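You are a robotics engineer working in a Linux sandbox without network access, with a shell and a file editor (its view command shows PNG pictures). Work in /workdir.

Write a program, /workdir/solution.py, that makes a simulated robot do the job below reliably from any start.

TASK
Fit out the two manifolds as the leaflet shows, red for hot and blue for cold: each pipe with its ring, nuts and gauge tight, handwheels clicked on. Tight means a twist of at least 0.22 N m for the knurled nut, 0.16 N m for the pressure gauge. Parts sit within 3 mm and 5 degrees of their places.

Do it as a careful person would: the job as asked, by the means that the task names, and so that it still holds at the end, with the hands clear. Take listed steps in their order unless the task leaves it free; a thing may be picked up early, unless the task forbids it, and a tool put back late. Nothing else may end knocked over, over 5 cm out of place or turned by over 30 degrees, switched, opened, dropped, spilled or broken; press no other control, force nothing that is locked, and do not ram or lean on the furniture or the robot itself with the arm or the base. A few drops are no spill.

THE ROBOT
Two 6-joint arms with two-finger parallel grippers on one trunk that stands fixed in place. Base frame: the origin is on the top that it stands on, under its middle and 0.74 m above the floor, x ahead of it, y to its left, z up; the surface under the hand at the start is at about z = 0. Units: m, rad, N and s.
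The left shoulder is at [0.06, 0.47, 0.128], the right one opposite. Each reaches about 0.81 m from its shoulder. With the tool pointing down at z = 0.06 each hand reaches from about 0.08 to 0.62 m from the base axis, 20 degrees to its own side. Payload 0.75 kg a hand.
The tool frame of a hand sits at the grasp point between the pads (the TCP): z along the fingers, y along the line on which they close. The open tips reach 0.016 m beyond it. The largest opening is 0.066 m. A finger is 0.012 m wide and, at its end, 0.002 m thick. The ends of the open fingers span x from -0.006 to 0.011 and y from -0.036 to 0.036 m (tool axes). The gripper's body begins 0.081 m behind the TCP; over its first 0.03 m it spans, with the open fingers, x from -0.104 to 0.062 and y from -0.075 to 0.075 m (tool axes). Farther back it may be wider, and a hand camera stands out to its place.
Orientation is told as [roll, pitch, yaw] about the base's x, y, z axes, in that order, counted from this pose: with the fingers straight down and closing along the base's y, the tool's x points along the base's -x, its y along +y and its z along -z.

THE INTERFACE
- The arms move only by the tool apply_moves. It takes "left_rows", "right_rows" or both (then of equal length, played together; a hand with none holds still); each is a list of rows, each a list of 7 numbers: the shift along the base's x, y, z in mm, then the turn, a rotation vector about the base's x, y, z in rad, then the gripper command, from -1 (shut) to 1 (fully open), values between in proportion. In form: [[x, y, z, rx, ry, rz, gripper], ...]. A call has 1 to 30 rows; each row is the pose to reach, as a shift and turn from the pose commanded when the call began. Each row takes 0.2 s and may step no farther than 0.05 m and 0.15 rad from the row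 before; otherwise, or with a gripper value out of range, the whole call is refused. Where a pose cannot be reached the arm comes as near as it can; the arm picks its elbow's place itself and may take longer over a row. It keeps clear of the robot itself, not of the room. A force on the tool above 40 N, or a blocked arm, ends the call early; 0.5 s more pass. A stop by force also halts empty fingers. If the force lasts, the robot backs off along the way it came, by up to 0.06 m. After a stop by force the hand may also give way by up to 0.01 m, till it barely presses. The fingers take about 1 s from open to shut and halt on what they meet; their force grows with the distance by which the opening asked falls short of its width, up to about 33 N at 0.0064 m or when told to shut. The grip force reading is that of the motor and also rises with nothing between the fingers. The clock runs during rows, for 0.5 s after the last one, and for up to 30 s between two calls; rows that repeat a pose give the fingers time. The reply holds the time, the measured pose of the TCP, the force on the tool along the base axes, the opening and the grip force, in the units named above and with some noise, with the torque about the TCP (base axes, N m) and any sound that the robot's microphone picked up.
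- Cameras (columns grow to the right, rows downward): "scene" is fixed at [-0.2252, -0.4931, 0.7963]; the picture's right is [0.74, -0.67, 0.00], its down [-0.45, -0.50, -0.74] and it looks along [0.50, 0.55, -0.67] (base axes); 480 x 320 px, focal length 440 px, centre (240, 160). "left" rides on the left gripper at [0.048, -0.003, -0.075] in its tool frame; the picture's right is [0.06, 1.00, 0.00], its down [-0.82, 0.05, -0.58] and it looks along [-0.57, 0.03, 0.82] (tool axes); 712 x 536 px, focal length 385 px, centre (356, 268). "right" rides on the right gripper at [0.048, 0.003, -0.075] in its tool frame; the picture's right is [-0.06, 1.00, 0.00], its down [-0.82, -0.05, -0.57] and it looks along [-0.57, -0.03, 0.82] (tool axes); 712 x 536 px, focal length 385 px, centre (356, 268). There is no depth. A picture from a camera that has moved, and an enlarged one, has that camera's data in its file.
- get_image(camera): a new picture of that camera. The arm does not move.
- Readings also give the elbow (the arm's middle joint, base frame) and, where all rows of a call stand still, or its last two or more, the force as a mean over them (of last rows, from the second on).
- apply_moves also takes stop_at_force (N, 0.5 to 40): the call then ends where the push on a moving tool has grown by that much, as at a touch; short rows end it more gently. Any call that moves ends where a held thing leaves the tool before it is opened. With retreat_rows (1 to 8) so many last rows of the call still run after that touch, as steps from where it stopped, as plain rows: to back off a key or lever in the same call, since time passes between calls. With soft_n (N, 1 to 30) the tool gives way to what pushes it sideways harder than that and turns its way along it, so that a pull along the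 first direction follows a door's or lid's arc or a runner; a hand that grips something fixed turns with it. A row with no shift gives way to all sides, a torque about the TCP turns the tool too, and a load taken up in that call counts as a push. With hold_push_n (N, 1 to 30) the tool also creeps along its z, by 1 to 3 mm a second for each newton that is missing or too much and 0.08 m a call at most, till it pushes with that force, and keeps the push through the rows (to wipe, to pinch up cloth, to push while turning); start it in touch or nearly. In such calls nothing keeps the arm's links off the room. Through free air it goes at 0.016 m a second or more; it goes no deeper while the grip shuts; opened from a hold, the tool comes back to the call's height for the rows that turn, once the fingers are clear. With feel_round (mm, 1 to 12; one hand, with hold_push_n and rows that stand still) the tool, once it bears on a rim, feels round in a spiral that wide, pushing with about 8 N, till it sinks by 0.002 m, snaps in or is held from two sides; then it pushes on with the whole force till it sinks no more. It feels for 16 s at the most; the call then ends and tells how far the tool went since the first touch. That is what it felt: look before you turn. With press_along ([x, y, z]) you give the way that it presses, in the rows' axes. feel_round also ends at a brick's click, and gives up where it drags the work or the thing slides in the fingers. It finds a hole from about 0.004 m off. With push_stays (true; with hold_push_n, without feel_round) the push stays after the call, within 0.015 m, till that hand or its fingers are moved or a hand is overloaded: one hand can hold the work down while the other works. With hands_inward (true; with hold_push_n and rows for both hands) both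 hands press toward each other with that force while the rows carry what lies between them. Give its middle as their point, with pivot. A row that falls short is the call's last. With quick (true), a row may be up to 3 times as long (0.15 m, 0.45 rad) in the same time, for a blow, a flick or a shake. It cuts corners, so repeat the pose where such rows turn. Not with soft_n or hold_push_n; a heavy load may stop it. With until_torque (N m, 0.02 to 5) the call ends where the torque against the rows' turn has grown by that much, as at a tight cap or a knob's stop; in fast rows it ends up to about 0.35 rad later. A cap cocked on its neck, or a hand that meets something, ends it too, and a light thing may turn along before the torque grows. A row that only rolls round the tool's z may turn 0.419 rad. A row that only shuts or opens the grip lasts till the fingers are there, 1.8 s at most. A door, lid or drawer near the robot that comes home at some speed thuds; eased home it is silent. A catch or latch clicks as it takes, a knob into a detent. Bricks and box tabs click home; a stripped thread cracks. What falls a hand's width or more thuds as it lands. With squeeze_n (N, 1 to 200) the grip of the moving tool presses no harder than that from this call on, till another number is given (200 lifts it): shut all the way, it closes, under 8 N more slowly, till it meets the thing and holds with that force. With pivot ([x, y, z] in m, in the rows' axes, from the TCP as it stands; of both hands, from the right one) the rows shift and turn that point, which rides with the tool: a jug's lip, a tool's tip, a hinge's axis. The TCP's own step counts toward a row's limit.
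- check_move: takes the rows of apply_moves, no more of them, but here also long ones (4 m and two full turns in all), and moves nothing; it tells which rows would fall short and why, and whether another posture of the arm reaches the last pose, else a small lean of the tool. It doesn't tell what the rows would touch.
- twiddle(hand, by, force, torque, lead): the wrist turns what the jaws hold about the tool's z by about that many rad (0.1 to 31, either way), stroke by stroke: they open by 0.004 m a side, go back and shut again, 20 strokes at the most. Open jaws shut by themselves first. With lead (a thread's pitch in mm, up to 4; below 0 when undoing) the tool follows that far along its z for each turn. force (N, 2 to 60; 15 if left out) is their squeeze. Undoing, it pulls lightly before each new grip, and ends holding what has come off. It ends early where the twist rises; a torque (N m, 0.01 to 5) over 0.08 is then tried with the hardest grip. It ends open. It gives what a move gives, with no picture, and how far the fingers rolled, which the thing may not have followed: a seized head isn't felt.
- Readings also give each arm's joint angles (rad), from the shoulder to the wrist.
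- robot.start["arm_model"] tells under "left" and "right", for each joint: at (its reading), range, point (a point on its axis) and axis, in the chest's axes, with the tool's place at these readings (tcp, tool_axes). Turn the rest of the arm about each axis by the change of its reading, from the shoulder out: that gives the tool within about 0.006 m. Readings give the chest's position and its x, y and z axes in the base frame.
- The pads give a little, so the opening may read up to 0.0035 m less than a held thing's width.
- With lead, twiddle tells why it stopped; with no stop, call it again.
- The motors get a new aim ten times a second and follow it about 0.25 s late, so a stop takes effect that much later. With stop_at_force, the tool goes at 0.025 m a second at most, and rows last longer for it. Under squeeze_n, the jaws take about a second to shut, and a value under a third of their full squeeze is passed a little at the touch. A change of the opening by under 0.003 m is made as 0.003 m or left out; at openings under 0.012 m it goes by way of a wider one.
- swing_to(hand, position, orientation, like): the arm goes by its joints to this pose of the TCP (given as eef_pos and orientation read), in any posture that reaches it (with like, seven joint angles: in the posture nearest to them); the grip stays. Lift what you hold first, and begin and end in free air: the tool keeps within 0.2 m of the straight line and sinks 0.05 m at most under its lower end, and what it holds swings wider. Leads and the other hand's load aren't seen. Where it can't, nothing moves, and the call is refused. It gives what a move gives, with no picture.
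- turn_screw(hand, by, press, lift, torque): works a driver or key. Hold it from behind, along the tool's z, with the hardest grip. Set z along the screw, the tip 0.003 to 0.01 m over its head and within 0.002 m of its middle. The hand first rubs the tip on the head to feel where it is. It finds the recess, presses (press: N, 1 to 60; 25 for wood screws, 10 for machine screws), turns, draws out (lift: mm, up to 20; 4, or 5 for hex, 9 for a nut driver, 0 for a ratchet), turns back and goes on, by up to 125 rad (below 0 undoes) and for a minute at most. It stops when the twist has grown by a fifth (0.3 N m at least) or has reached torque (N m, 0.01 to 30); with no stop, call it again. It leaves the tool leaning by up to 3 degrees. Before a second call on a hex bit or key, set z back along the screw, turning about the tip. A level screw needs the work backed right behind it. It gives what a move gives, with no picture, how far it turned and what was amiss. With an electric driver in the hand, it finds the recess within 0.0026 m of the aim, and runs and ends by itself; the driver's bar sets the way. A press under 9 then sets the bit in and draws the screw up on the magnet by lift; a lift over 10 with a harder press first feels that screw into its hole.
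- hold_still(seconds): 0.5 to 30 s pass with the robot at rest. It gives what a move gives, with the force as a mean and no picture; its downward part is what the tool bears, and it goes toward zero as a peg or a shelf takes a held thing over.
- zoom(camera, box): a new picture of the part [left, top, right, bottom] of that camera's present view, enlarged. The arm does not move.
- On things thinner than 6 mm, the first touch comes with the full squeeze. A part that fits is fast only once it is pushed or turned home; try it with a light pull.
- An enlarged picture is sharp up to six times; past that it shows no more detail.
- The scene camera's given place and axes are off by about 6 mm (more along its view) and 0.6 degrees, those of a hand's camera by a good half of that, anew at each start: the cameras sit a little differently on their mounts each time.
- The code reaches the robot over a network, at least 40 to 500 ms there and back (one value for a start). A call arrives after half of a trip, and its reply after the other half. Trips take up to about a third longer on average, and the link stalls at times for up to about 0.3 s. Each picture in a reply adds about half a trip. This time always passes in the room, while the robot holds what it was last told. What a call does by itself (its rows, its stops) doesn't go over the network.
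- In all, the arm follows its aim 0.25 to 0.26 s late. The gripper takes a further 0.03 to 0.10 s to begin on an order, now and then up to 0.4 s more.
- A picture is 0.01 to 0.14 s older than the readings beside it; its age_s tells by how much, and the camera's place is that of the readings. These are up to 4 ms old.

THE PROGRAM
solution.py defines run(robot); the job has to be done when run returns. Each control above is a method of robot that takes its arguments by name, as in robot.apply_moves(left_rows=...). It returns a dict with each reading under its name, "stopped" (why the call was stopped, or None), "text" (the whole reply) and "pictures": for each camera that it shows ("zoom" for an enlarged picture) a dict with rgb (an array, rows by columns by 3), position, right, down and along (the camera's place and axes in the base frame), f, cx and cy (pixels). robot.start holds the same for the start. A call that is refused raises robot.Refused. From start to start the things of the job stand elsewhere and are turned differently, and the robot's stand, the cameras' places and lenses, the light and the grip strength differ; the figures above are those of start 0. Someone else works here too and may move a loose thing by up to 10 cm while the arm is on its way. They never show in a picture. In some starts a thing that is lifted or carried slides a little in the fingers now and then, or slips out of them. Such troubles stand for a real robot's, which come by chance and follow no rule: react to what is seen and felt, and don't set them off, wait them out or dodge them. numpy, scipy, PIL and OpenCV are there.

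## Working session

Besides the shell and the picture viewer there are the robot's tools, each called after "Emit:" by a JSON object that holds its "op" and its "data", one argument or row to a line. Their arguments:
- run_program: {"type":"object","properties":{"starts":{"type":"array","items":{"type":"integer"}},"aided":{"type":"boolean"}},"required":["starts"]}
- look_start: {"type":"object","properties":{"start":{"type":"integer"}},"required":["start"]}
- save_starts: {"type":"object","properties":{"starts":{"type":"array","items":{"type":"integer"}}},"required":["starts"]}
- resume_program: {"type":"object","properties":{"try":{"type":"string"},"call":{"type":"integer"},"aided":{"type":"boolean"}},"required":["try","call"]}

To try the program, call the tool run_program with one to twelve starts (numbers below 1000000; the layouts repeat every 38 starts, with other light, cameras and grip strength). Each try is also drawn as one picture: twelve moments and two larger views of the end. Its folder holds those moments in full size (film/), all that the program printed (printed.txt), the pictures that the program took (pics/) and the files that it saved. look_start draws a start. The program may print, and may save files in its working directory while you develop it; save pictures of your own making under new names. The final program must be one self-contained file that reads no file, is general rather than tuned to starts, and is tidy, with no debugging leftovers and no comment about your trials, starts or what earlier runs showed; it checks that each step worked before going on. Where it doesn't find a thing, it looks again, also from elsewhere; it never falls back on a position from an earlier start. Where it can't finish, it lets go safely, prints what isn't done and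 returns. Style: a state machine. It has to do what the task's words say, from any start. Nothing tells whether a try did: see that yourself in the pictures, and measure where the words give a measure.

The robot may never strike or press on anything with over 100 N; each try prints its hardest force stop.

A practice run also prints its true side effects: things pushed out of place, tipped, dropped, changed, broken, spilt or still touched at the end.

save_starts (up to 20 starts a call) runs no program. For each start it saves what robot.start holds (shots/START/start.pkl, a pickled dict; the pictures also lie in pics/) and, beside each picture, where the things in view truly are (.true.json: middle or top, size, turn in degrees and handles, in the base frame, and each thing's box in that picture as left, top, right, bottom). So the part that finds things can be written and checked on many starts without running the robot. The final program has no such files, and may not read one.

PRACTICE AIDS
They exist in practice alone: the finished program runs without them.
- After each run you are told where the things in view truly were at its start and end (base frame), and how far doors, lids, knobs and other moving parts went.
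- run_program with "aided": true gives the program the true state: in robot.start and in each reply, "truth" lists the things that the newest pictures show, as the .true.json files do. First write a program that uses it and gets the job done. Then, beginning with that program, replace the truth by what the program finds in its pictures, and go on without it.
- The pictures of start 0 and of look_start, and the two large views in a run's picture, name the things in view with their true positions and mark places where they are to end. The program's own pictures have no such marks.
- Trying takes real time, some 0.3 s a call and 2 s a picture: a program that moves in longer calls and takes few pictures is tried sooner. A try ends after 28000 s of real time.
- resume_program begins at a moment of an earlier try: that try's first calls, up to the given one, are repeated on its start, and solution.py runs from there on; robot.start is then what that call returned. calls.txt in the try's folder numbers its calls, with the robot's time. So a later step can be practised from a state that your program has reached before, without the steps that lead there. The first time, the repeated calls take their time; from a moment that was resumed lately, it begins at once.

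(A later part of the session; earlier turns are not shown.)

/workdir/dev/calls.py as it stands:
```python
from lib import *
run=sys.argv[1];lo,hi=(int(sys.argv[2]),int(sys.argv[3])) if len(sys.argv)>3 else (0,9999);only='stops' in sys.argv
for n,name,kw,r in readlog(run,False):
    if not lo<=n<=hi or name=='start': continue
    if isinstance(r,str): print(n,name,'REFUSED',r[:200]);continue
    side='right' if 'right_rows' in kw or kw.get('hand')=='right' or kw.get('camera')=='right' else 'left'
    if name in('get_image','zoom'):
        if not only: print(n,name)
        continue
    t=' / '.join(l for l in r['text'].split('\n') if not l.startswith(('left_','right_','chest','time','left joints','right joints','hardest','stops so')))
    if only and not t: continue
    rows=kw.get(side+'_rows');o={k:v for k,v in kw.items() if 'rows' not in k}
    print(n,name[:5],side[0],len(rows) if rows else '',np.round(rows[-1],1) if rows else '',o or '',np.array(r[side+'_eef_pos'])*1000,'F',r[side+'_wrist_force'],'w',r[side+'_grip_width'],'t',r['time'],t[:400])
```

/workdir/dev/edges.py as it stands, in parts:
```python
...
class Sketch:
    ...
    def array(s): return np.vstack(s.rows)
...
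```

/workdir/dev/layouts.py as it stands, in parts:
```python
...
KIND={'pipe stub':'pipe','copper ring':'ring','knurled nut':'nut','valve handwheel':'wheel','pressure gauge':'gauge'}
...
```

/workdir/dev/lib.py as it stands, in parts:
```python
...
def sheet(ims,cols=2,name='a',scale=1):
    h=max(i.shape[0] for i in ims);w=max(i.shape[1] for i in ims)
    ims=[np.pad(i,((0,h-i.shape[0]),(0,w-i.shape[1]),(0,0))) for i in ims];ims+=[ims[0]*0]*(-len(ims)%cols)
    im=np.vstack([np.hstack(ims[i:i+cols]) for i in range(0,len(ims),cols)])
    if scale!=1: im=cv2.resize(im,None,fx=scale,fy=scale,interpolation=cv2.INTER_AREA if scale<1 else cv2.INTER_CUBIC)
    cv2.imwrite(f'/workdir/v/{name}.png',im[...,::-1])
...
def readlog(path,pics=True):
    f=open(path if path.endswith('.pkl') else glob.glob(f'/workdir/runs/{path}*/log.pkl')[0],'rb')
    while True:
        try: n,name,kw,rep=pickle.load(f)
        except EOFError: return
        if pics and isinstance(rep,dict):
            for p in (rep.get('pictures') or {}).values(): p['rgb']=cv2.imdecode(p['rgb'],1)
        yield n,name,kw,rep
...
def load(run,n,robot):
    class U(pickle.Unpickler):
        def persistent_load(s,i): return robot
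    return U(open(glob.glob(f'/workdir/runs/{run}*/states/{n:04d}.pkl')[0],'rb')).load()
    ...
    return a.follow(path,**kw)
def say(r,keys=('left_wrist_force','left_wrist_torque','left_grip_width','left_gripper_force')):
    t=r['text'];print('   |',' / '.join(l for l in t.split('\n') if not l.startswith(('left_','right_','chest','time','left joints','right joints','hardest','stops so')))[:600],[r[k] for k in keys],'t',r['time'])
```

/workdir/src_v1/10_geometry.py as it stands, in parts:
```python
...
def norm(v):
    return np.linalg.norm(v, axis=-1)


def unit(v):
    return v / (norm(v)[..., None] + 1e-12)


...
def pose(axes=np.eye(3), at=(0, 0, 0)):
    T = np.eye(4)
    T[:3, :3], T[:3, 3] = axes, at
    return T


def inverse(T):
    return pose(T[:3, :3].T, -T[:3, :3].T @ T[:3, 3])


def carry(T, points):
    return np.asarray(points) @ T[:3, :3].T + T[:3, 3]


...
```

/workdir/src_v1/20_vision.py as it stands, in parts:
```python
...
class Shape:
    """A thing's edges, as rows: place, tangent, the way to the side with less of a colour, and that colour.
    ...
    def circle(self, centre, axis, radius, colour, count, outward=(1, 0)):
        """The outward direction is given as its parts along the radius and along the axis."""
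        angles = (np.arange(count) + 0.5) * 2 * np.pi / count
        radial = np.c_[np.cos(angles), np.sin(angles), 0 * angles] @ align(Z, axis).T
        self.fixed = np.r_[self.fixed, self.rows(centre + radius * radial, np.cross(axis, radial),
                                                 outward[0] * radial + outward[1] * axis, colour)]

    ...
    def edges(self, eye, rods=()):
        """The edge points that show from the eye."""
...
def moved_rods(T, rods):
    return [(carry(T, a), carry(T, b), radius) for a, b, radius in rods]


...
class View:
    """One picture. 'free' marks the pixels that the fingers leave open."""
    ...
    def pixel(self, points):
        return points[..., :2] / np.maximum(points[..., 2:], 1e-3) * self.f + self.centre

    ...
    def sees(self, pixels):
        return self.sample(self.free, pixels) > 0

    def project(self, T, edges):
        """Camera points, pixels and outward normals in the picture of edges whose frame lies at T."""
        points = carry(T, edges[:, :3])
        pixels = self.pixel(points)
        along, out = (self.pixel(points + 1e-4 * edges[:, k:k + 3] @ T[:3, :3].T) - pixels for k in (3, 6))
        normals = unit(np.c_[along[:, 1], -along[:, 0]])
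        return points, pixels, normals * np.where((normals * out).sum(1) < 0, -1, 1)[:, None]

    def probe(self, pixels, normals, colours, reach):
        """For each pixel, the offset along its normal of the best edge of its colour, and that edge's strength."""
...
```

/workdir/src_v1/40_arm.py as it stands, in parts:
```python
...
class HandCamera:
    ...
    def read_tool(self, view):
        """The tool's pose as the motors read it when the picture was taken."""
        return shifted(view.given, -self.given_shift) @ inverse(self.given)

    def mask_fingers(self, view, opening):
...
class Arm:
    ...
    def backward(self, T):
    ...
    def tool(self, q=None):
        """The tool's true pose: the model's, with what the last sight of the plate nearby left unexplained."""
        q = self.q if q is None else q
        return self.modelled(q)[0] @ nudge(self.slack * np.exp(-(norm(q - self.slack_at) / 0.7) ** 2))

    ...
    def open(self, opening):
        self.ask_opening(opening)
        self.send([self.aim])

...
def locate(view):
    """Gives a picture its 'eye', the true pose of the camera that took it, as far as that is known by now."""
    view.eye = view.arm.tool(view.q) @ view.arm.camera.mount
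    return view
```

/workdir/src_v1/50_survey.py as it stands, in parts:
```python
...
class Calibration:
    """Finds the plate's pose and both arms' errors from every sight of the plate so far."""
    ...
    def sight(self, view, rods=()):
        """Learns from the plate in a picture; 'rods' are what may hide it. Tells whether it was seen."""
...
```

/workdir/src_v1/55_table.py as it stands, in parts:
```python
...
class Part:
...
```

View /workdir/v/a.png

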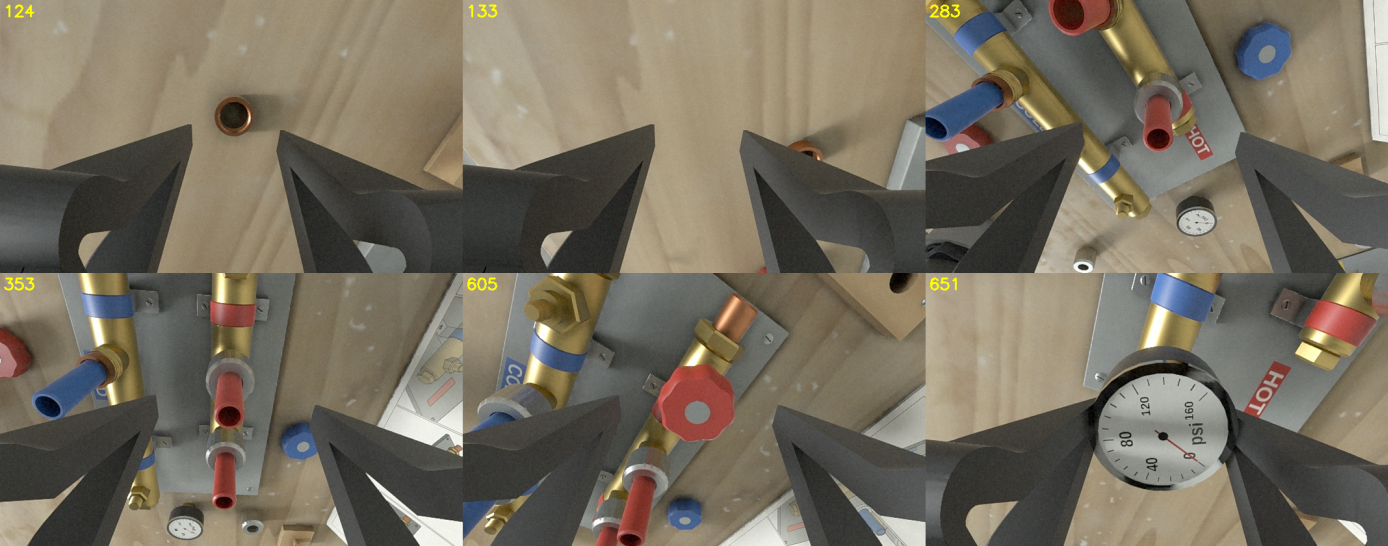

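```bash
cd /workdir && grep -A12 -E "^345 t622" runs/022_start2/trace.txt | cut -c1-120; grep stroke runs/022_start2/trace.txt | awk '{printf "%s ", $3}'; cat > solution.py <<'E'
def run(robot):
    r=robot.apply_moves(left_rows=[[0,0,0,0,0,0,1]])
    r=robot.apply_moves(left_rows=[[0,0,0,0,0,0,-1]],squeeze_n=200);out=[]
    for k in range(22):
        r=robot.apply_moves(left_rows=[[0,0,0,0,0,-(.008 if k<10 else .02),-1]])
        s=[l for l in r['text'].split('\n') if 'heard' in l]
        out.append(f"{r['left_wrist_torque'][2]:.2f}{s or ''}")
        if k%4==3: out.append('yaw '+str([t['yaw'] for t in robot.get_image(camera='left')['truth'] if 'gauge' in t['name']]))
    print(' '.join(out),r['left_grip_width'])
E
```

```text
345 t622 SCREW l 
   stroke to 2.71 w 0.0315 off [-0.6 0.1 94.5]
   stroke to 2.70 w 0.0315 off [-1.8 0.4 95.7]
   stroke to 2.72 w 0.0322 off [-0.8 0.0 94.6]
   stroke to 2.04 w 0.0288 off [10.1 1.5 94.8]
378 t686 TIGHTEN l 
 -0.05 -0.04 0.00 -0.02 -0.03 -0.00 0.03 0.02 0.01 0.02 0.02 -0.00 -0.04   !! HALT 401 it is not tight
403 t713 SCREW l 
   stroke to -0.93 w 0.0278 off [-12.8 -0.5 94.8]
415 t731 TIGHTEN l 
 0.04 0.06 0.08 0.11 0.18 0.17 0.22 0.25 0.26 0.25 0.33 0.30 0.30 0.34 0.35 0.34 0.31 0.37 0.44 0.36 0.37 0.41 0.37 0.42
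   examine 455 nut s 0.58 moved [0.5 -0.3 -0.4] T-me [-0.5 0.3 0.2] tilt 0
455 t772 CHOOSE l nut on the cold manifold
2.71 2.71 2.70 2.26 2.71 2.71 2.71 2.24 2.71 2.70 2.72 2.04 -0.93 2.71 2.70 2.70 1.88 2.70 2.70 2.71 0.83 
```

Emit:
{"op": "resume_program", "data": {
  "try": "020_start0",
  "call": 122,
  "aided": true
}}

```text
start 0: the program ran to its end; ended at 229 s after 29 calls; force stops 0; side effects: man gauge is still touched; picture: runs/023_start0/film.png
truly, at the start (base frame, m): pipe stub middle [0.265, 0.315, 0.044], turned -90.0 degrees; copper ring middle [0.214, 0.367, 0.005], turned -176.0 degrees; pipe stub middle [0.385, 0.315, 0.044], turned -90.0 degrees; copper ring middle [0.262, 0.271, 0.005], turned -174.0 degrees; pipe stub middle [0.445, 0.315, 0.044], turned -90.0 degrees; copper ring middle [0.099, 0.284, 0.005], turned 104.0 degrees; pipe stub middle [0.325, 0.315, 0.044], turned -90.0 degrees; copper ring middle [0.499, 0.126, 0.005], turned -166.0 degrees; knurled nut middle [0.114, -0.122, 0.013], turned -5.0 degrees; knurled nut middle [0.409, -0.127, 0.013], turned -133.0 degrees; knurled nut middle [0.167, -0.053, 0.013], turned -20.0 degrees; knurled nut middle [0.494, -0.293, 0.013], turned 101.0 degrees; valve handwheel middle [0.143, 0.104, 0.01], turned 97.0 degrees; valve handwheel middle [0.451, 0.021, 0.01], turned -101.0 degrees; pressure gauge middle [0.312, -0.114, 0.019], turned 99.0 degrees; subpanel cover middle [0.403, -0.46, 0.016], turned -180.0 degrees
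truly, at the end (base frame, m): pipe stub middle [0.265, 0.315, 0.044], turned -90.0 degrees; copper ring middle [0.214, 0.367, 0.005], turned -176.0 degrees; pipe stub middle [0.385, 0.315, 0.044], turned -90.0 degrees; copper ring middle [0.262, 0.271, 0.005], turned -174.0 degrees; copper ring middle [0.099, 0.284, 0.005], turned 104.0 degrees; pipe stub middle [0.325, 0.315, 0.044], turned -90.0 degrees; copper ring middle [0.499, 0.126, 0.005], turned -166.0 degrees; knurled nut middle [0.114, -0.122, 0.013], turned -5.0 degrees; knurled nut middle [0.409, -0.127, 0.013], turned -133.0 degrees; knurled nut middle [0.167, -0.053, 0.013], turned -20.0 degrees; knurled nut middle [0.494, -0.293, 0.013], turned 101.0 degrees; valve handwheel middle [0.361, 0.19, 0.09], turned 158.0 degrees; valve handwheel middle [0.451, 0.021, 0.01], turned -101.0 degrees; pressure gauge middle [0.269, -0.025, 0.087], turned 92.0 degrees; cable entry middle [0.225, -0.34, 0.017], turned -90.0 degrees; subpanel cover middle [0.403, -0.46, 0.016], turned -180.0 degrees
0.18 0.15 0.18 0.16 yaw [107.0] 0.24 0.22 0.19 0.20 yaw [106.0] 0.31 0.25 0.28 0.32 yaw [103.0] 0.26 0.33 0.28 0.33 yaw [99.0] 0.33 0.39 0.35 0.38 yaw [94.0] 0.41 0.41 0.0483
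```

```bash
cd /workdir/dev
cat > views.py <<'E'
from lib import *
from layouts import KIND
def kind_of(t,v=None):
    k=KIND.get(t['name'])
    return {'ring':RING,'nut':NUT,'gauge':GAUGE,'pipe':PIPES,'wheel':WHEELS}.get(k)
def views(run):
    """(n, view, parts) for every hand picture of a logged aided run; calibration redone with the present code"""
    it=readlog(run);start=next(it)[3]
    class R: pass
    R.start=start;arms=[Arm(R,s) for s in ('left','right')];cal=Calibration(arms);last=start;Y=None
    for n,name,kw,rep in it:
        if isinstance(rep,str): continue
        if name!='get_image': last=rep;continue
        a=arms[kw['camera']=='right'];a.opening=last[a.side+'_grip_width'];v=View(rep['pictures'][a.side],a.camera.balance);a.camera.mask_fingers(v,a.opening)
        v.arm=a;v.q=a.q=a.backward(a.camera.read_tool(v));locate(v);tr=rep.get('truth',[]);v.opening=a.opening;v.held=last[a.side+'_gripper_force']>8
        if Y is None:
            ys=[t['centre'][1] for t in tr if t['name']=='pipe stub']
            if ys: Y=min((.315,.365,.415,.465),key=lambda y:abs(y-np.median(ys)))
        parts=[]
        for t in tr:
            k=kind_of(t)
            if k is not None and Y: parts.append((k,np.array(t['centre'])-(.315,Y-.225,0),t))
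        rods=[Part(k if not isinstance(k,dict) else k[RED],pose(at=c)).rod() for k,c,t in parts]
        v.sighted=cal.sight(v,rods);v.cal=cal;out=[]
        for k,c,t in parts if cal.place is not None else []:
            c=carry(cal.plate,c)
            if isinstance(k,dict):
                u=v.pixel(carry(inverse(v.eye),c+(.01*X if k is WHEELS else .02*Z)));p=cv2.getRectSubPix(v.raw,(9,9),tuple(u.clip(0,800).tolist())).mean((0,1));k=k[RED if p[0]>p[2] else BLUE]
            out.append((k,c,t))
        yield n,v,out
def crop(v,kind,T,size=300,shape=None):
    C=inverse(v.eye)@T;u=v.pixel(C[:3,3]+C[:3,2]*kind.half*.5);half=int(max(kind.radius*1.5,kind.half*.9)*v.f/C[2,3]);s=size/(2*half)
    M=np.array([[s,0,size/2-s*u[0]],[0,s,size/2-s*u[1]]]);im=cv2.warpAffine((255*(v.rgb.clip(0,255)/255)**.7).astype(np.uint8),M,(size,size),flags=cv2.INTER_CUBIC)
    E=(shape or kind.shape).edges(inverse(C)[:3,3]);uv=v.project(C,E)[1]
    for p in uv[v.sees(uv)]: cv2.circle(im,tuple(np.round((M@np.r_[p,1])*8).astype(int)),9,(0,255,0),-1,cv2.LINE_AA,3)
    return im
E
python3 - <<'E'
from views import *
want={283:NUT,353:NUT,460:NUT,200:NUT,194:NUT,605:'w',631:'w',576:'w',582:'w',613:'w',721:GAUGE,651:GAUGE,646:GAUGE,121:RING,111:RING};ims={}
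for n,v,parts in views('022_start0'):
    if n in want:
        p=carry(v.arm.tool(v.q),(0,0,.04));k,c,t=min([x for x in parts if x[0] is want[n] or want[n]=='w' and 'wheel' in x[0].name],key=lambda x:norm(x[1]-p))
        ims[n]=crop(v,k,pose(at=c),280);cv2.putText(ims[n],f'{n} {v.sighted}',(2,15),0,.5,(255,255,0),1)
sheet([ims[n] for n in want],5)
E
```

```text
(no output)
```

View /workdir/v/a.png

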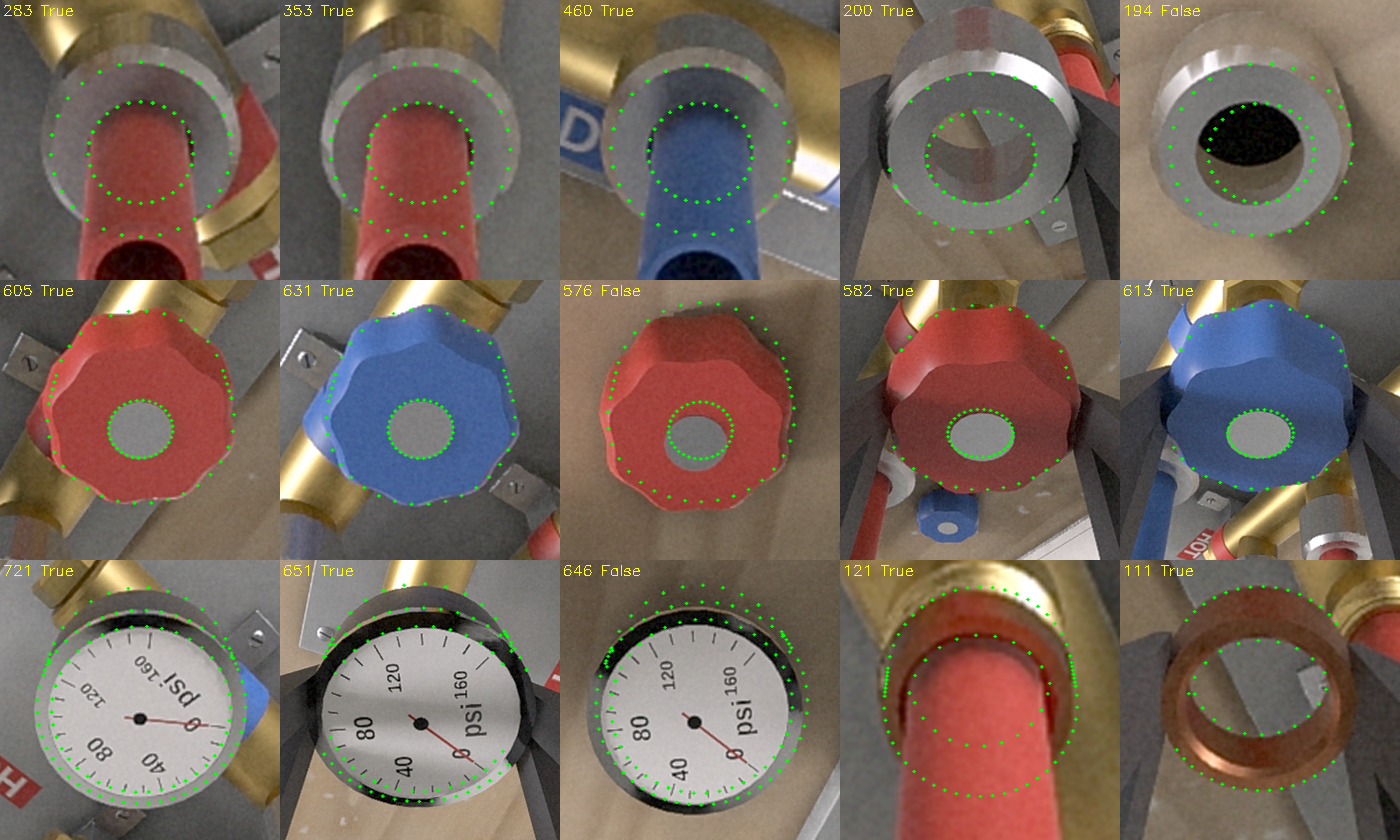

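```bash
cd /workdir/dev && cat > circ.py <<'E'
from views import *
from scipy.optimize import least_squares
data=[]
for run in sys.argv[1:]:
    for n,v,parts in views(run):
        p=carry(v.arm.tool(v.q),(0,0,.03))
        if not parts or not v.sighted or v.arm.side!='left': continue
        k,c,t=min(parts,key=lambda x:norm(x[1]-p))
        if norm(c-p)<.06 and t['tilt']<=1 and c[2]>.07:
            v.arm=v.cal=None;data.append((k.name.split()[-1],v,c,n,[Part(kk,pose(at=cc)).rod() for kk,cc,tt in parts if tt is not t]))
pickle.dump(data,open('/workdir/v/circ.pkl','wb'));print(len(data))
E
python3 circ.py 022_start0 022_start2 && cat > circ2.py <<'E'
from lib import *
data=pickle.load(open('/workdir/v/circ.pkl','rb'))
def est(name,r,z,colour,out=(1,0),rod=None,label=''):
    D=[d for d in data if d[0]==name]
    for reach in (5,4,3,2,2,2):
        rows=[];ys=[]
        for i,(_,v,c,n,rods) in enumerate(D):
            S=Shape();S.circle(z*Z,Z,r,colour,60,out)
            if rod: S.rod(*rod)
            T=inverse(v.eye)@pose(at=c);E=S.edges(inverse(T)[:3,3],moved_rods(pose(at=-c),rods));P,uv,nn=v.project(T,E);ok=v.sees(uv);E,P,uv,nn=E[ok],P[ok],uv[ok],nn[ok]
            if len(E)<5: continue
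            off,st=v.probe(uv,nn,E[:,9],reach);w=np.clip(st/.06-.4,0,1)**.5
            sl=(np.c_[nn,-(nn*P[:,:2]).sum(1)/P[:,2]]*v.f/P[:,2:])@T[:3,:3]/1000
            J=np.zeros((len(E),2+3*len(D)));J[:,0]=(sl*unit(E[:,:3]*(1,1,0))).sum(1);J[:,1]=sl[:,2];J[:,2+3*i:5+3*i]=sl
            rows.append(J*w[:,None]);ys.append(off*w)
        A=np.vstack(rows+[np.diag([.1,.1]+[1/.4*4]*(3*len(D)))]);y=np.concatenate(ys+[np.zeros(2+3*len(D))])
        x=np.linalg.lstsq(A,y,rcond=None)[0];r+=x[0]/1000;z+=x[1]/1000
    print(name,label,len(D),'r %.2f z %.2f rms %.2f n %d'%(r*1000,z*1000,np.std(A@x-y),(np.concatenate(ys)!=0).sum()))
est('nut',.01475,.0125,ANY,label='top outer');est('nut',.0088,.0125,ANY,label='bore');est('nut',.0165,.0107,ANY,label='chamfer',rod=(-.011*Z,.0125*Z,.0147))
est('nut',.0165,-.0107,ANY,label='bottom',rod=(-.0107*Z,.0107*Z,.0165))
est('gauge',.0215,.0205,ANY,label='dial');est('gauge',.025,.0195,ANY,label='bezel');est('gauge',.025,-.001,ANY,label='bottom',rod=(-.001*Z,.018*Z,.0248))
est('handwheel',.00715,.0095,ANY,label='hub')
est('pipe',.0058,.04,DARK,label='bore');est('pipe',.008,.0393,ANY,label='rim')
est('ring',.0112,.004,ANY,label='top',rod=(-.004*Z,.004*Z,.009));est('ring',.0112,-.004,ANY,label='bottom',rod=(-.004*Z,.004*Z,.0112));est('ring',.0084,.004,ANY,label='bore top')
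E
python3 circ2.py
```

```text
60
nut top outer 8 r 14.42 z 13.21 rms 0.68 n 291
nut bore 8 r 8.63 z 13.28 rms 0.65 n 362
nut chamfer 8 r 16.53 z 10.31 rms 0.80 n 173
nut bottom 8 r 16.64 z -10.33 rms 0.79 n 178
gauge dial 4 r 21.79 z 20.92 rms 0.59 n 207
gauge bezel 4 r 25.05 z 21.11 rms 0.62 n 198
gauge bottom 4 r 24.73 z -0.40 rms 0.57 n 96
handwheel hub 7 r 7.02 z 10.24 rms 0.36 n 408
pipe bore 33 r 5.84 z 40.52 rms 0.61 n 1855
pipe rim 33 r 7.95 z 39.36 rms 0.72 n 1654
ring top 8 r 11.15 z 5.00 rms 0.84 n 276
ring bottom 8 r 11.07 z -4.20 rms 0.63 n 143
ring bore top 8 r 8.48 z 4.34 rms 0.98 n 412
```

```bash
cd /workdir && grep -B6 -A8 "HALT 459" runs/022_start2/trace.txt | cut -c1-140; cd dev; python3 calls.py 022_start2 456 461 | cut -c1-200;  python3 calls.py 022_start2 596 616 | cut -c1-200
```

```text
   examine 455 nut s 0.58 moved [0.5 -0.3 -0.4] T-me [-0.5 0.3 0.2] tilt 0
455 t772 CHOOSE l nut on the cold manifold
   left [299.7 -210.1 12.5] tilt 0.80 q [-1.2 1.0 0.8 -0.1 0.5 0.2] crowd 0.3
455 t772 APPROACH l 
   examine 457 nut s 0.44 moved [-2.2 -3.0 0.9] T-me [1.3 3.4 -0.4] tilt 0
457 t779 GRASP l 
   !! HALT 459 something is in the way
461 t785 CHOOSE l nut on the cold manifold
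   right [297.5 -213.1 13.4] tilt 0.20 q [0.9 0.3 1.9 -0.1 1.1 -0.4] crowd 0.2
462 t791 APPROACH r 
   examine 464 nut s 0.79 moved [0.5 2.3 -2.5] T-me [0.8 1.1 2.1] tilt 0
464 t797 GRASP r 
   miss [0.4 1.1 0.9] w 0.032 hold [3.4 -0.0 8.1]
468 t803 CARRY r 
468 t803 SET_DOWN r 
456 apply l 25 [  35.  -346.   -99.6   -0.6   -0.6   -0.9    0.4]  [ 290.7 -185.2   61.9] F [-3.8, 7.6, 1.9] w 0.0481 t 779.1 
457 get_image
458 apply l 5 [  7.2 -22.7 -41.9  -0.   -0.    0.    0.4]  [ 299.6 -207.1   26. ] F [-10.7, 28.4, 1.7] w 0.0481 t 781.3 
459 apply l 2 [-0.8 -1.2 31.1 -0.  -0.   0.   0.4]  [ 298.8 -207.9   27.6] F [10.8, -26.8, -5.4] w 0.0481 t 782.5 
460 apply l 1 [  5.4   0.7 -12.7   0.    0.    0.    0.4]  [ 301.  -208.4   31.8] F [-7.0, 19.7, -1.2] w 0.0481 t 783.4 
461 apply l 6 [-0.2 -0.3 55.1 -0.  -0.  -0.   0.4]  [ 302.3 -210.2   78. ] F [-3.6, 6.5, -5.3] w 0.0481 t 785.4 
596 get_image
597 apply l 24 [ -4.9 -12.1  -3.3  -0.1  -0.2  -2.1  -1. ]  [361.7 281.5 135.2] F [2.3, -1.1, 1.7] w 0.0421 t 1007.0 
598 get_image
599 apply l 2 [-1.8  2.1  1.8 -0.  -0.   0.  -1. ]  [360.9 282.6 130.6] F [13.2, -9.8, 1.7] w 0.0421 t 1008.7 
600 apply l 3 [  0.3  -0.3 -21.    0.    0.   -0.   -1. ]  [361.6 282.3 121.2] F [2.3, -0.9, 6.5] w 0.0421 t 1010.0 
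601 apply l 2 [-0.1  0.2 11.3 -0.  -0.   0.  -1. ]  [360.9 283.  119.6] F [11.9, -6.2, -0.9] w 0.0421 t 1011.2 
602 apply l 2 [-0.2 -0.3  0.  -0.   0.  -0.  -1. ]  [360.8 283.1 119.6] F [12.2, -6.7, -0.6] w 0.0421 t 1012.4 
603 apply l 2 [ 4.7 -2.8  5.4 -0.  -0.   0.  -1. ]  [362.2 281.7 122.1] F [0.0, -1.4, -7.8] w 0.0421 t 1013.5 
604 apply l 2 [-4.6  3.  -5.6  0.   0.   0.  -1. ]  [361.5 282.7 120.6] F [12.9, -9.3, 0.3] w 0.0421 t 1014.7 
605 apply l 5 [  0.   -0.1 -22.2   0.    0.    0.   -1. ]  [361.6 283.5 109.6] F [2.1, 0.8, 7.2] w 0.0421 t 1016.4 
606 apply l 2 [ 0.1  0.1 -8.2  0.   0.   0.  -1. ]  [361.9 282.5 106.6] F [3.1, -1.5, 20.9] w 0.0421 t 1017.6 
607 apply l 1 [ 2.8 -1.7 11.9 -0.  -0.  -0.  -1. ]  [361.9 282.6 106.8] F [-4.2, 2.7, 0.2] w 0.0421 t 1018.5 
608 apply l 1 [0.  0.  0.  0.  0.  0.  0.7]  [362.6 282.  106.7] F [3.8, -2.7, 2.6] w 0.057 t 1019.7 
609 apply l 5 [ 0.7 -0.5 26.4 -0.  -0.  -0.   0.7]  [363.1 281.5 128.2] F [2.0, -1.3, -2.9] w 0.057 t 1021.5 
610 apply l 1 [ 0.  0.  0.  0.  0.  0. -1.] {'squeeze_n': 200} [363.1 281.4 128.4] F [6.8, -4.2, 0.6] w 0.0 t 1023.0 
611 apply l 2 [-4.2  6.  -5.7 -0.1 -0.   0.  -1. ]  [361.  286.2 122.4] F [13.6, -7.6, 2.2] w 0.0 t 1024.2 
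612 apply l 2 [ -0.2  -0.1 -22.9   0.    0.   -0.   -1. ]  [360.9 286.4 116.9] F [1.8, -0.6, 20.7] w 0.0 t 1025.3 
613 apply l 2 [-0.  -0.  -2.5  0.  -0.  -0.  -1. ]  [361.  286.4 116.7] F [2.9, -1.1, 25.5] w 0.0 t 1026.5 
614 apply l 2 [ 0.1  0.1 -2.5  0.  -0.   0.  -1. ]  [360.4 286.5 115.8] F [1.4, -1.0, 29.5] w 0.0 t 1027.7 heard: snap
615 apply l 5 [ 1.3 -1.  42.  -0.  -0.  -0.  -1. ]  [360.1 286.7 137.1] F [-2.6, 1.3, -6.5] w 0.0 t 1029.4 
616 apply l 9 [-4.5 16.2  0.9  0.   0.   0.   1. ]  [355.1 301.9 143.9] F [-5.9, 1.0, -2.7] w 0.0655 t 1032.0 
```

```bash
cd /workdir; wc -l src/*.py; ls runs | tail -5
```

```text
   98 src/10_geometry.py
  217 src/20_vision.py
   92 src/30_fixture.py
   95 src/35_parts.py
  274 src/40_arm.py
  101 src/50_survey.py
  167 src/55_table.py
  205 src/60_plan.py
  451 src/70_job.py
 1700 total
021_start5
021_start9
022_start0
022_start2
023_start0
```

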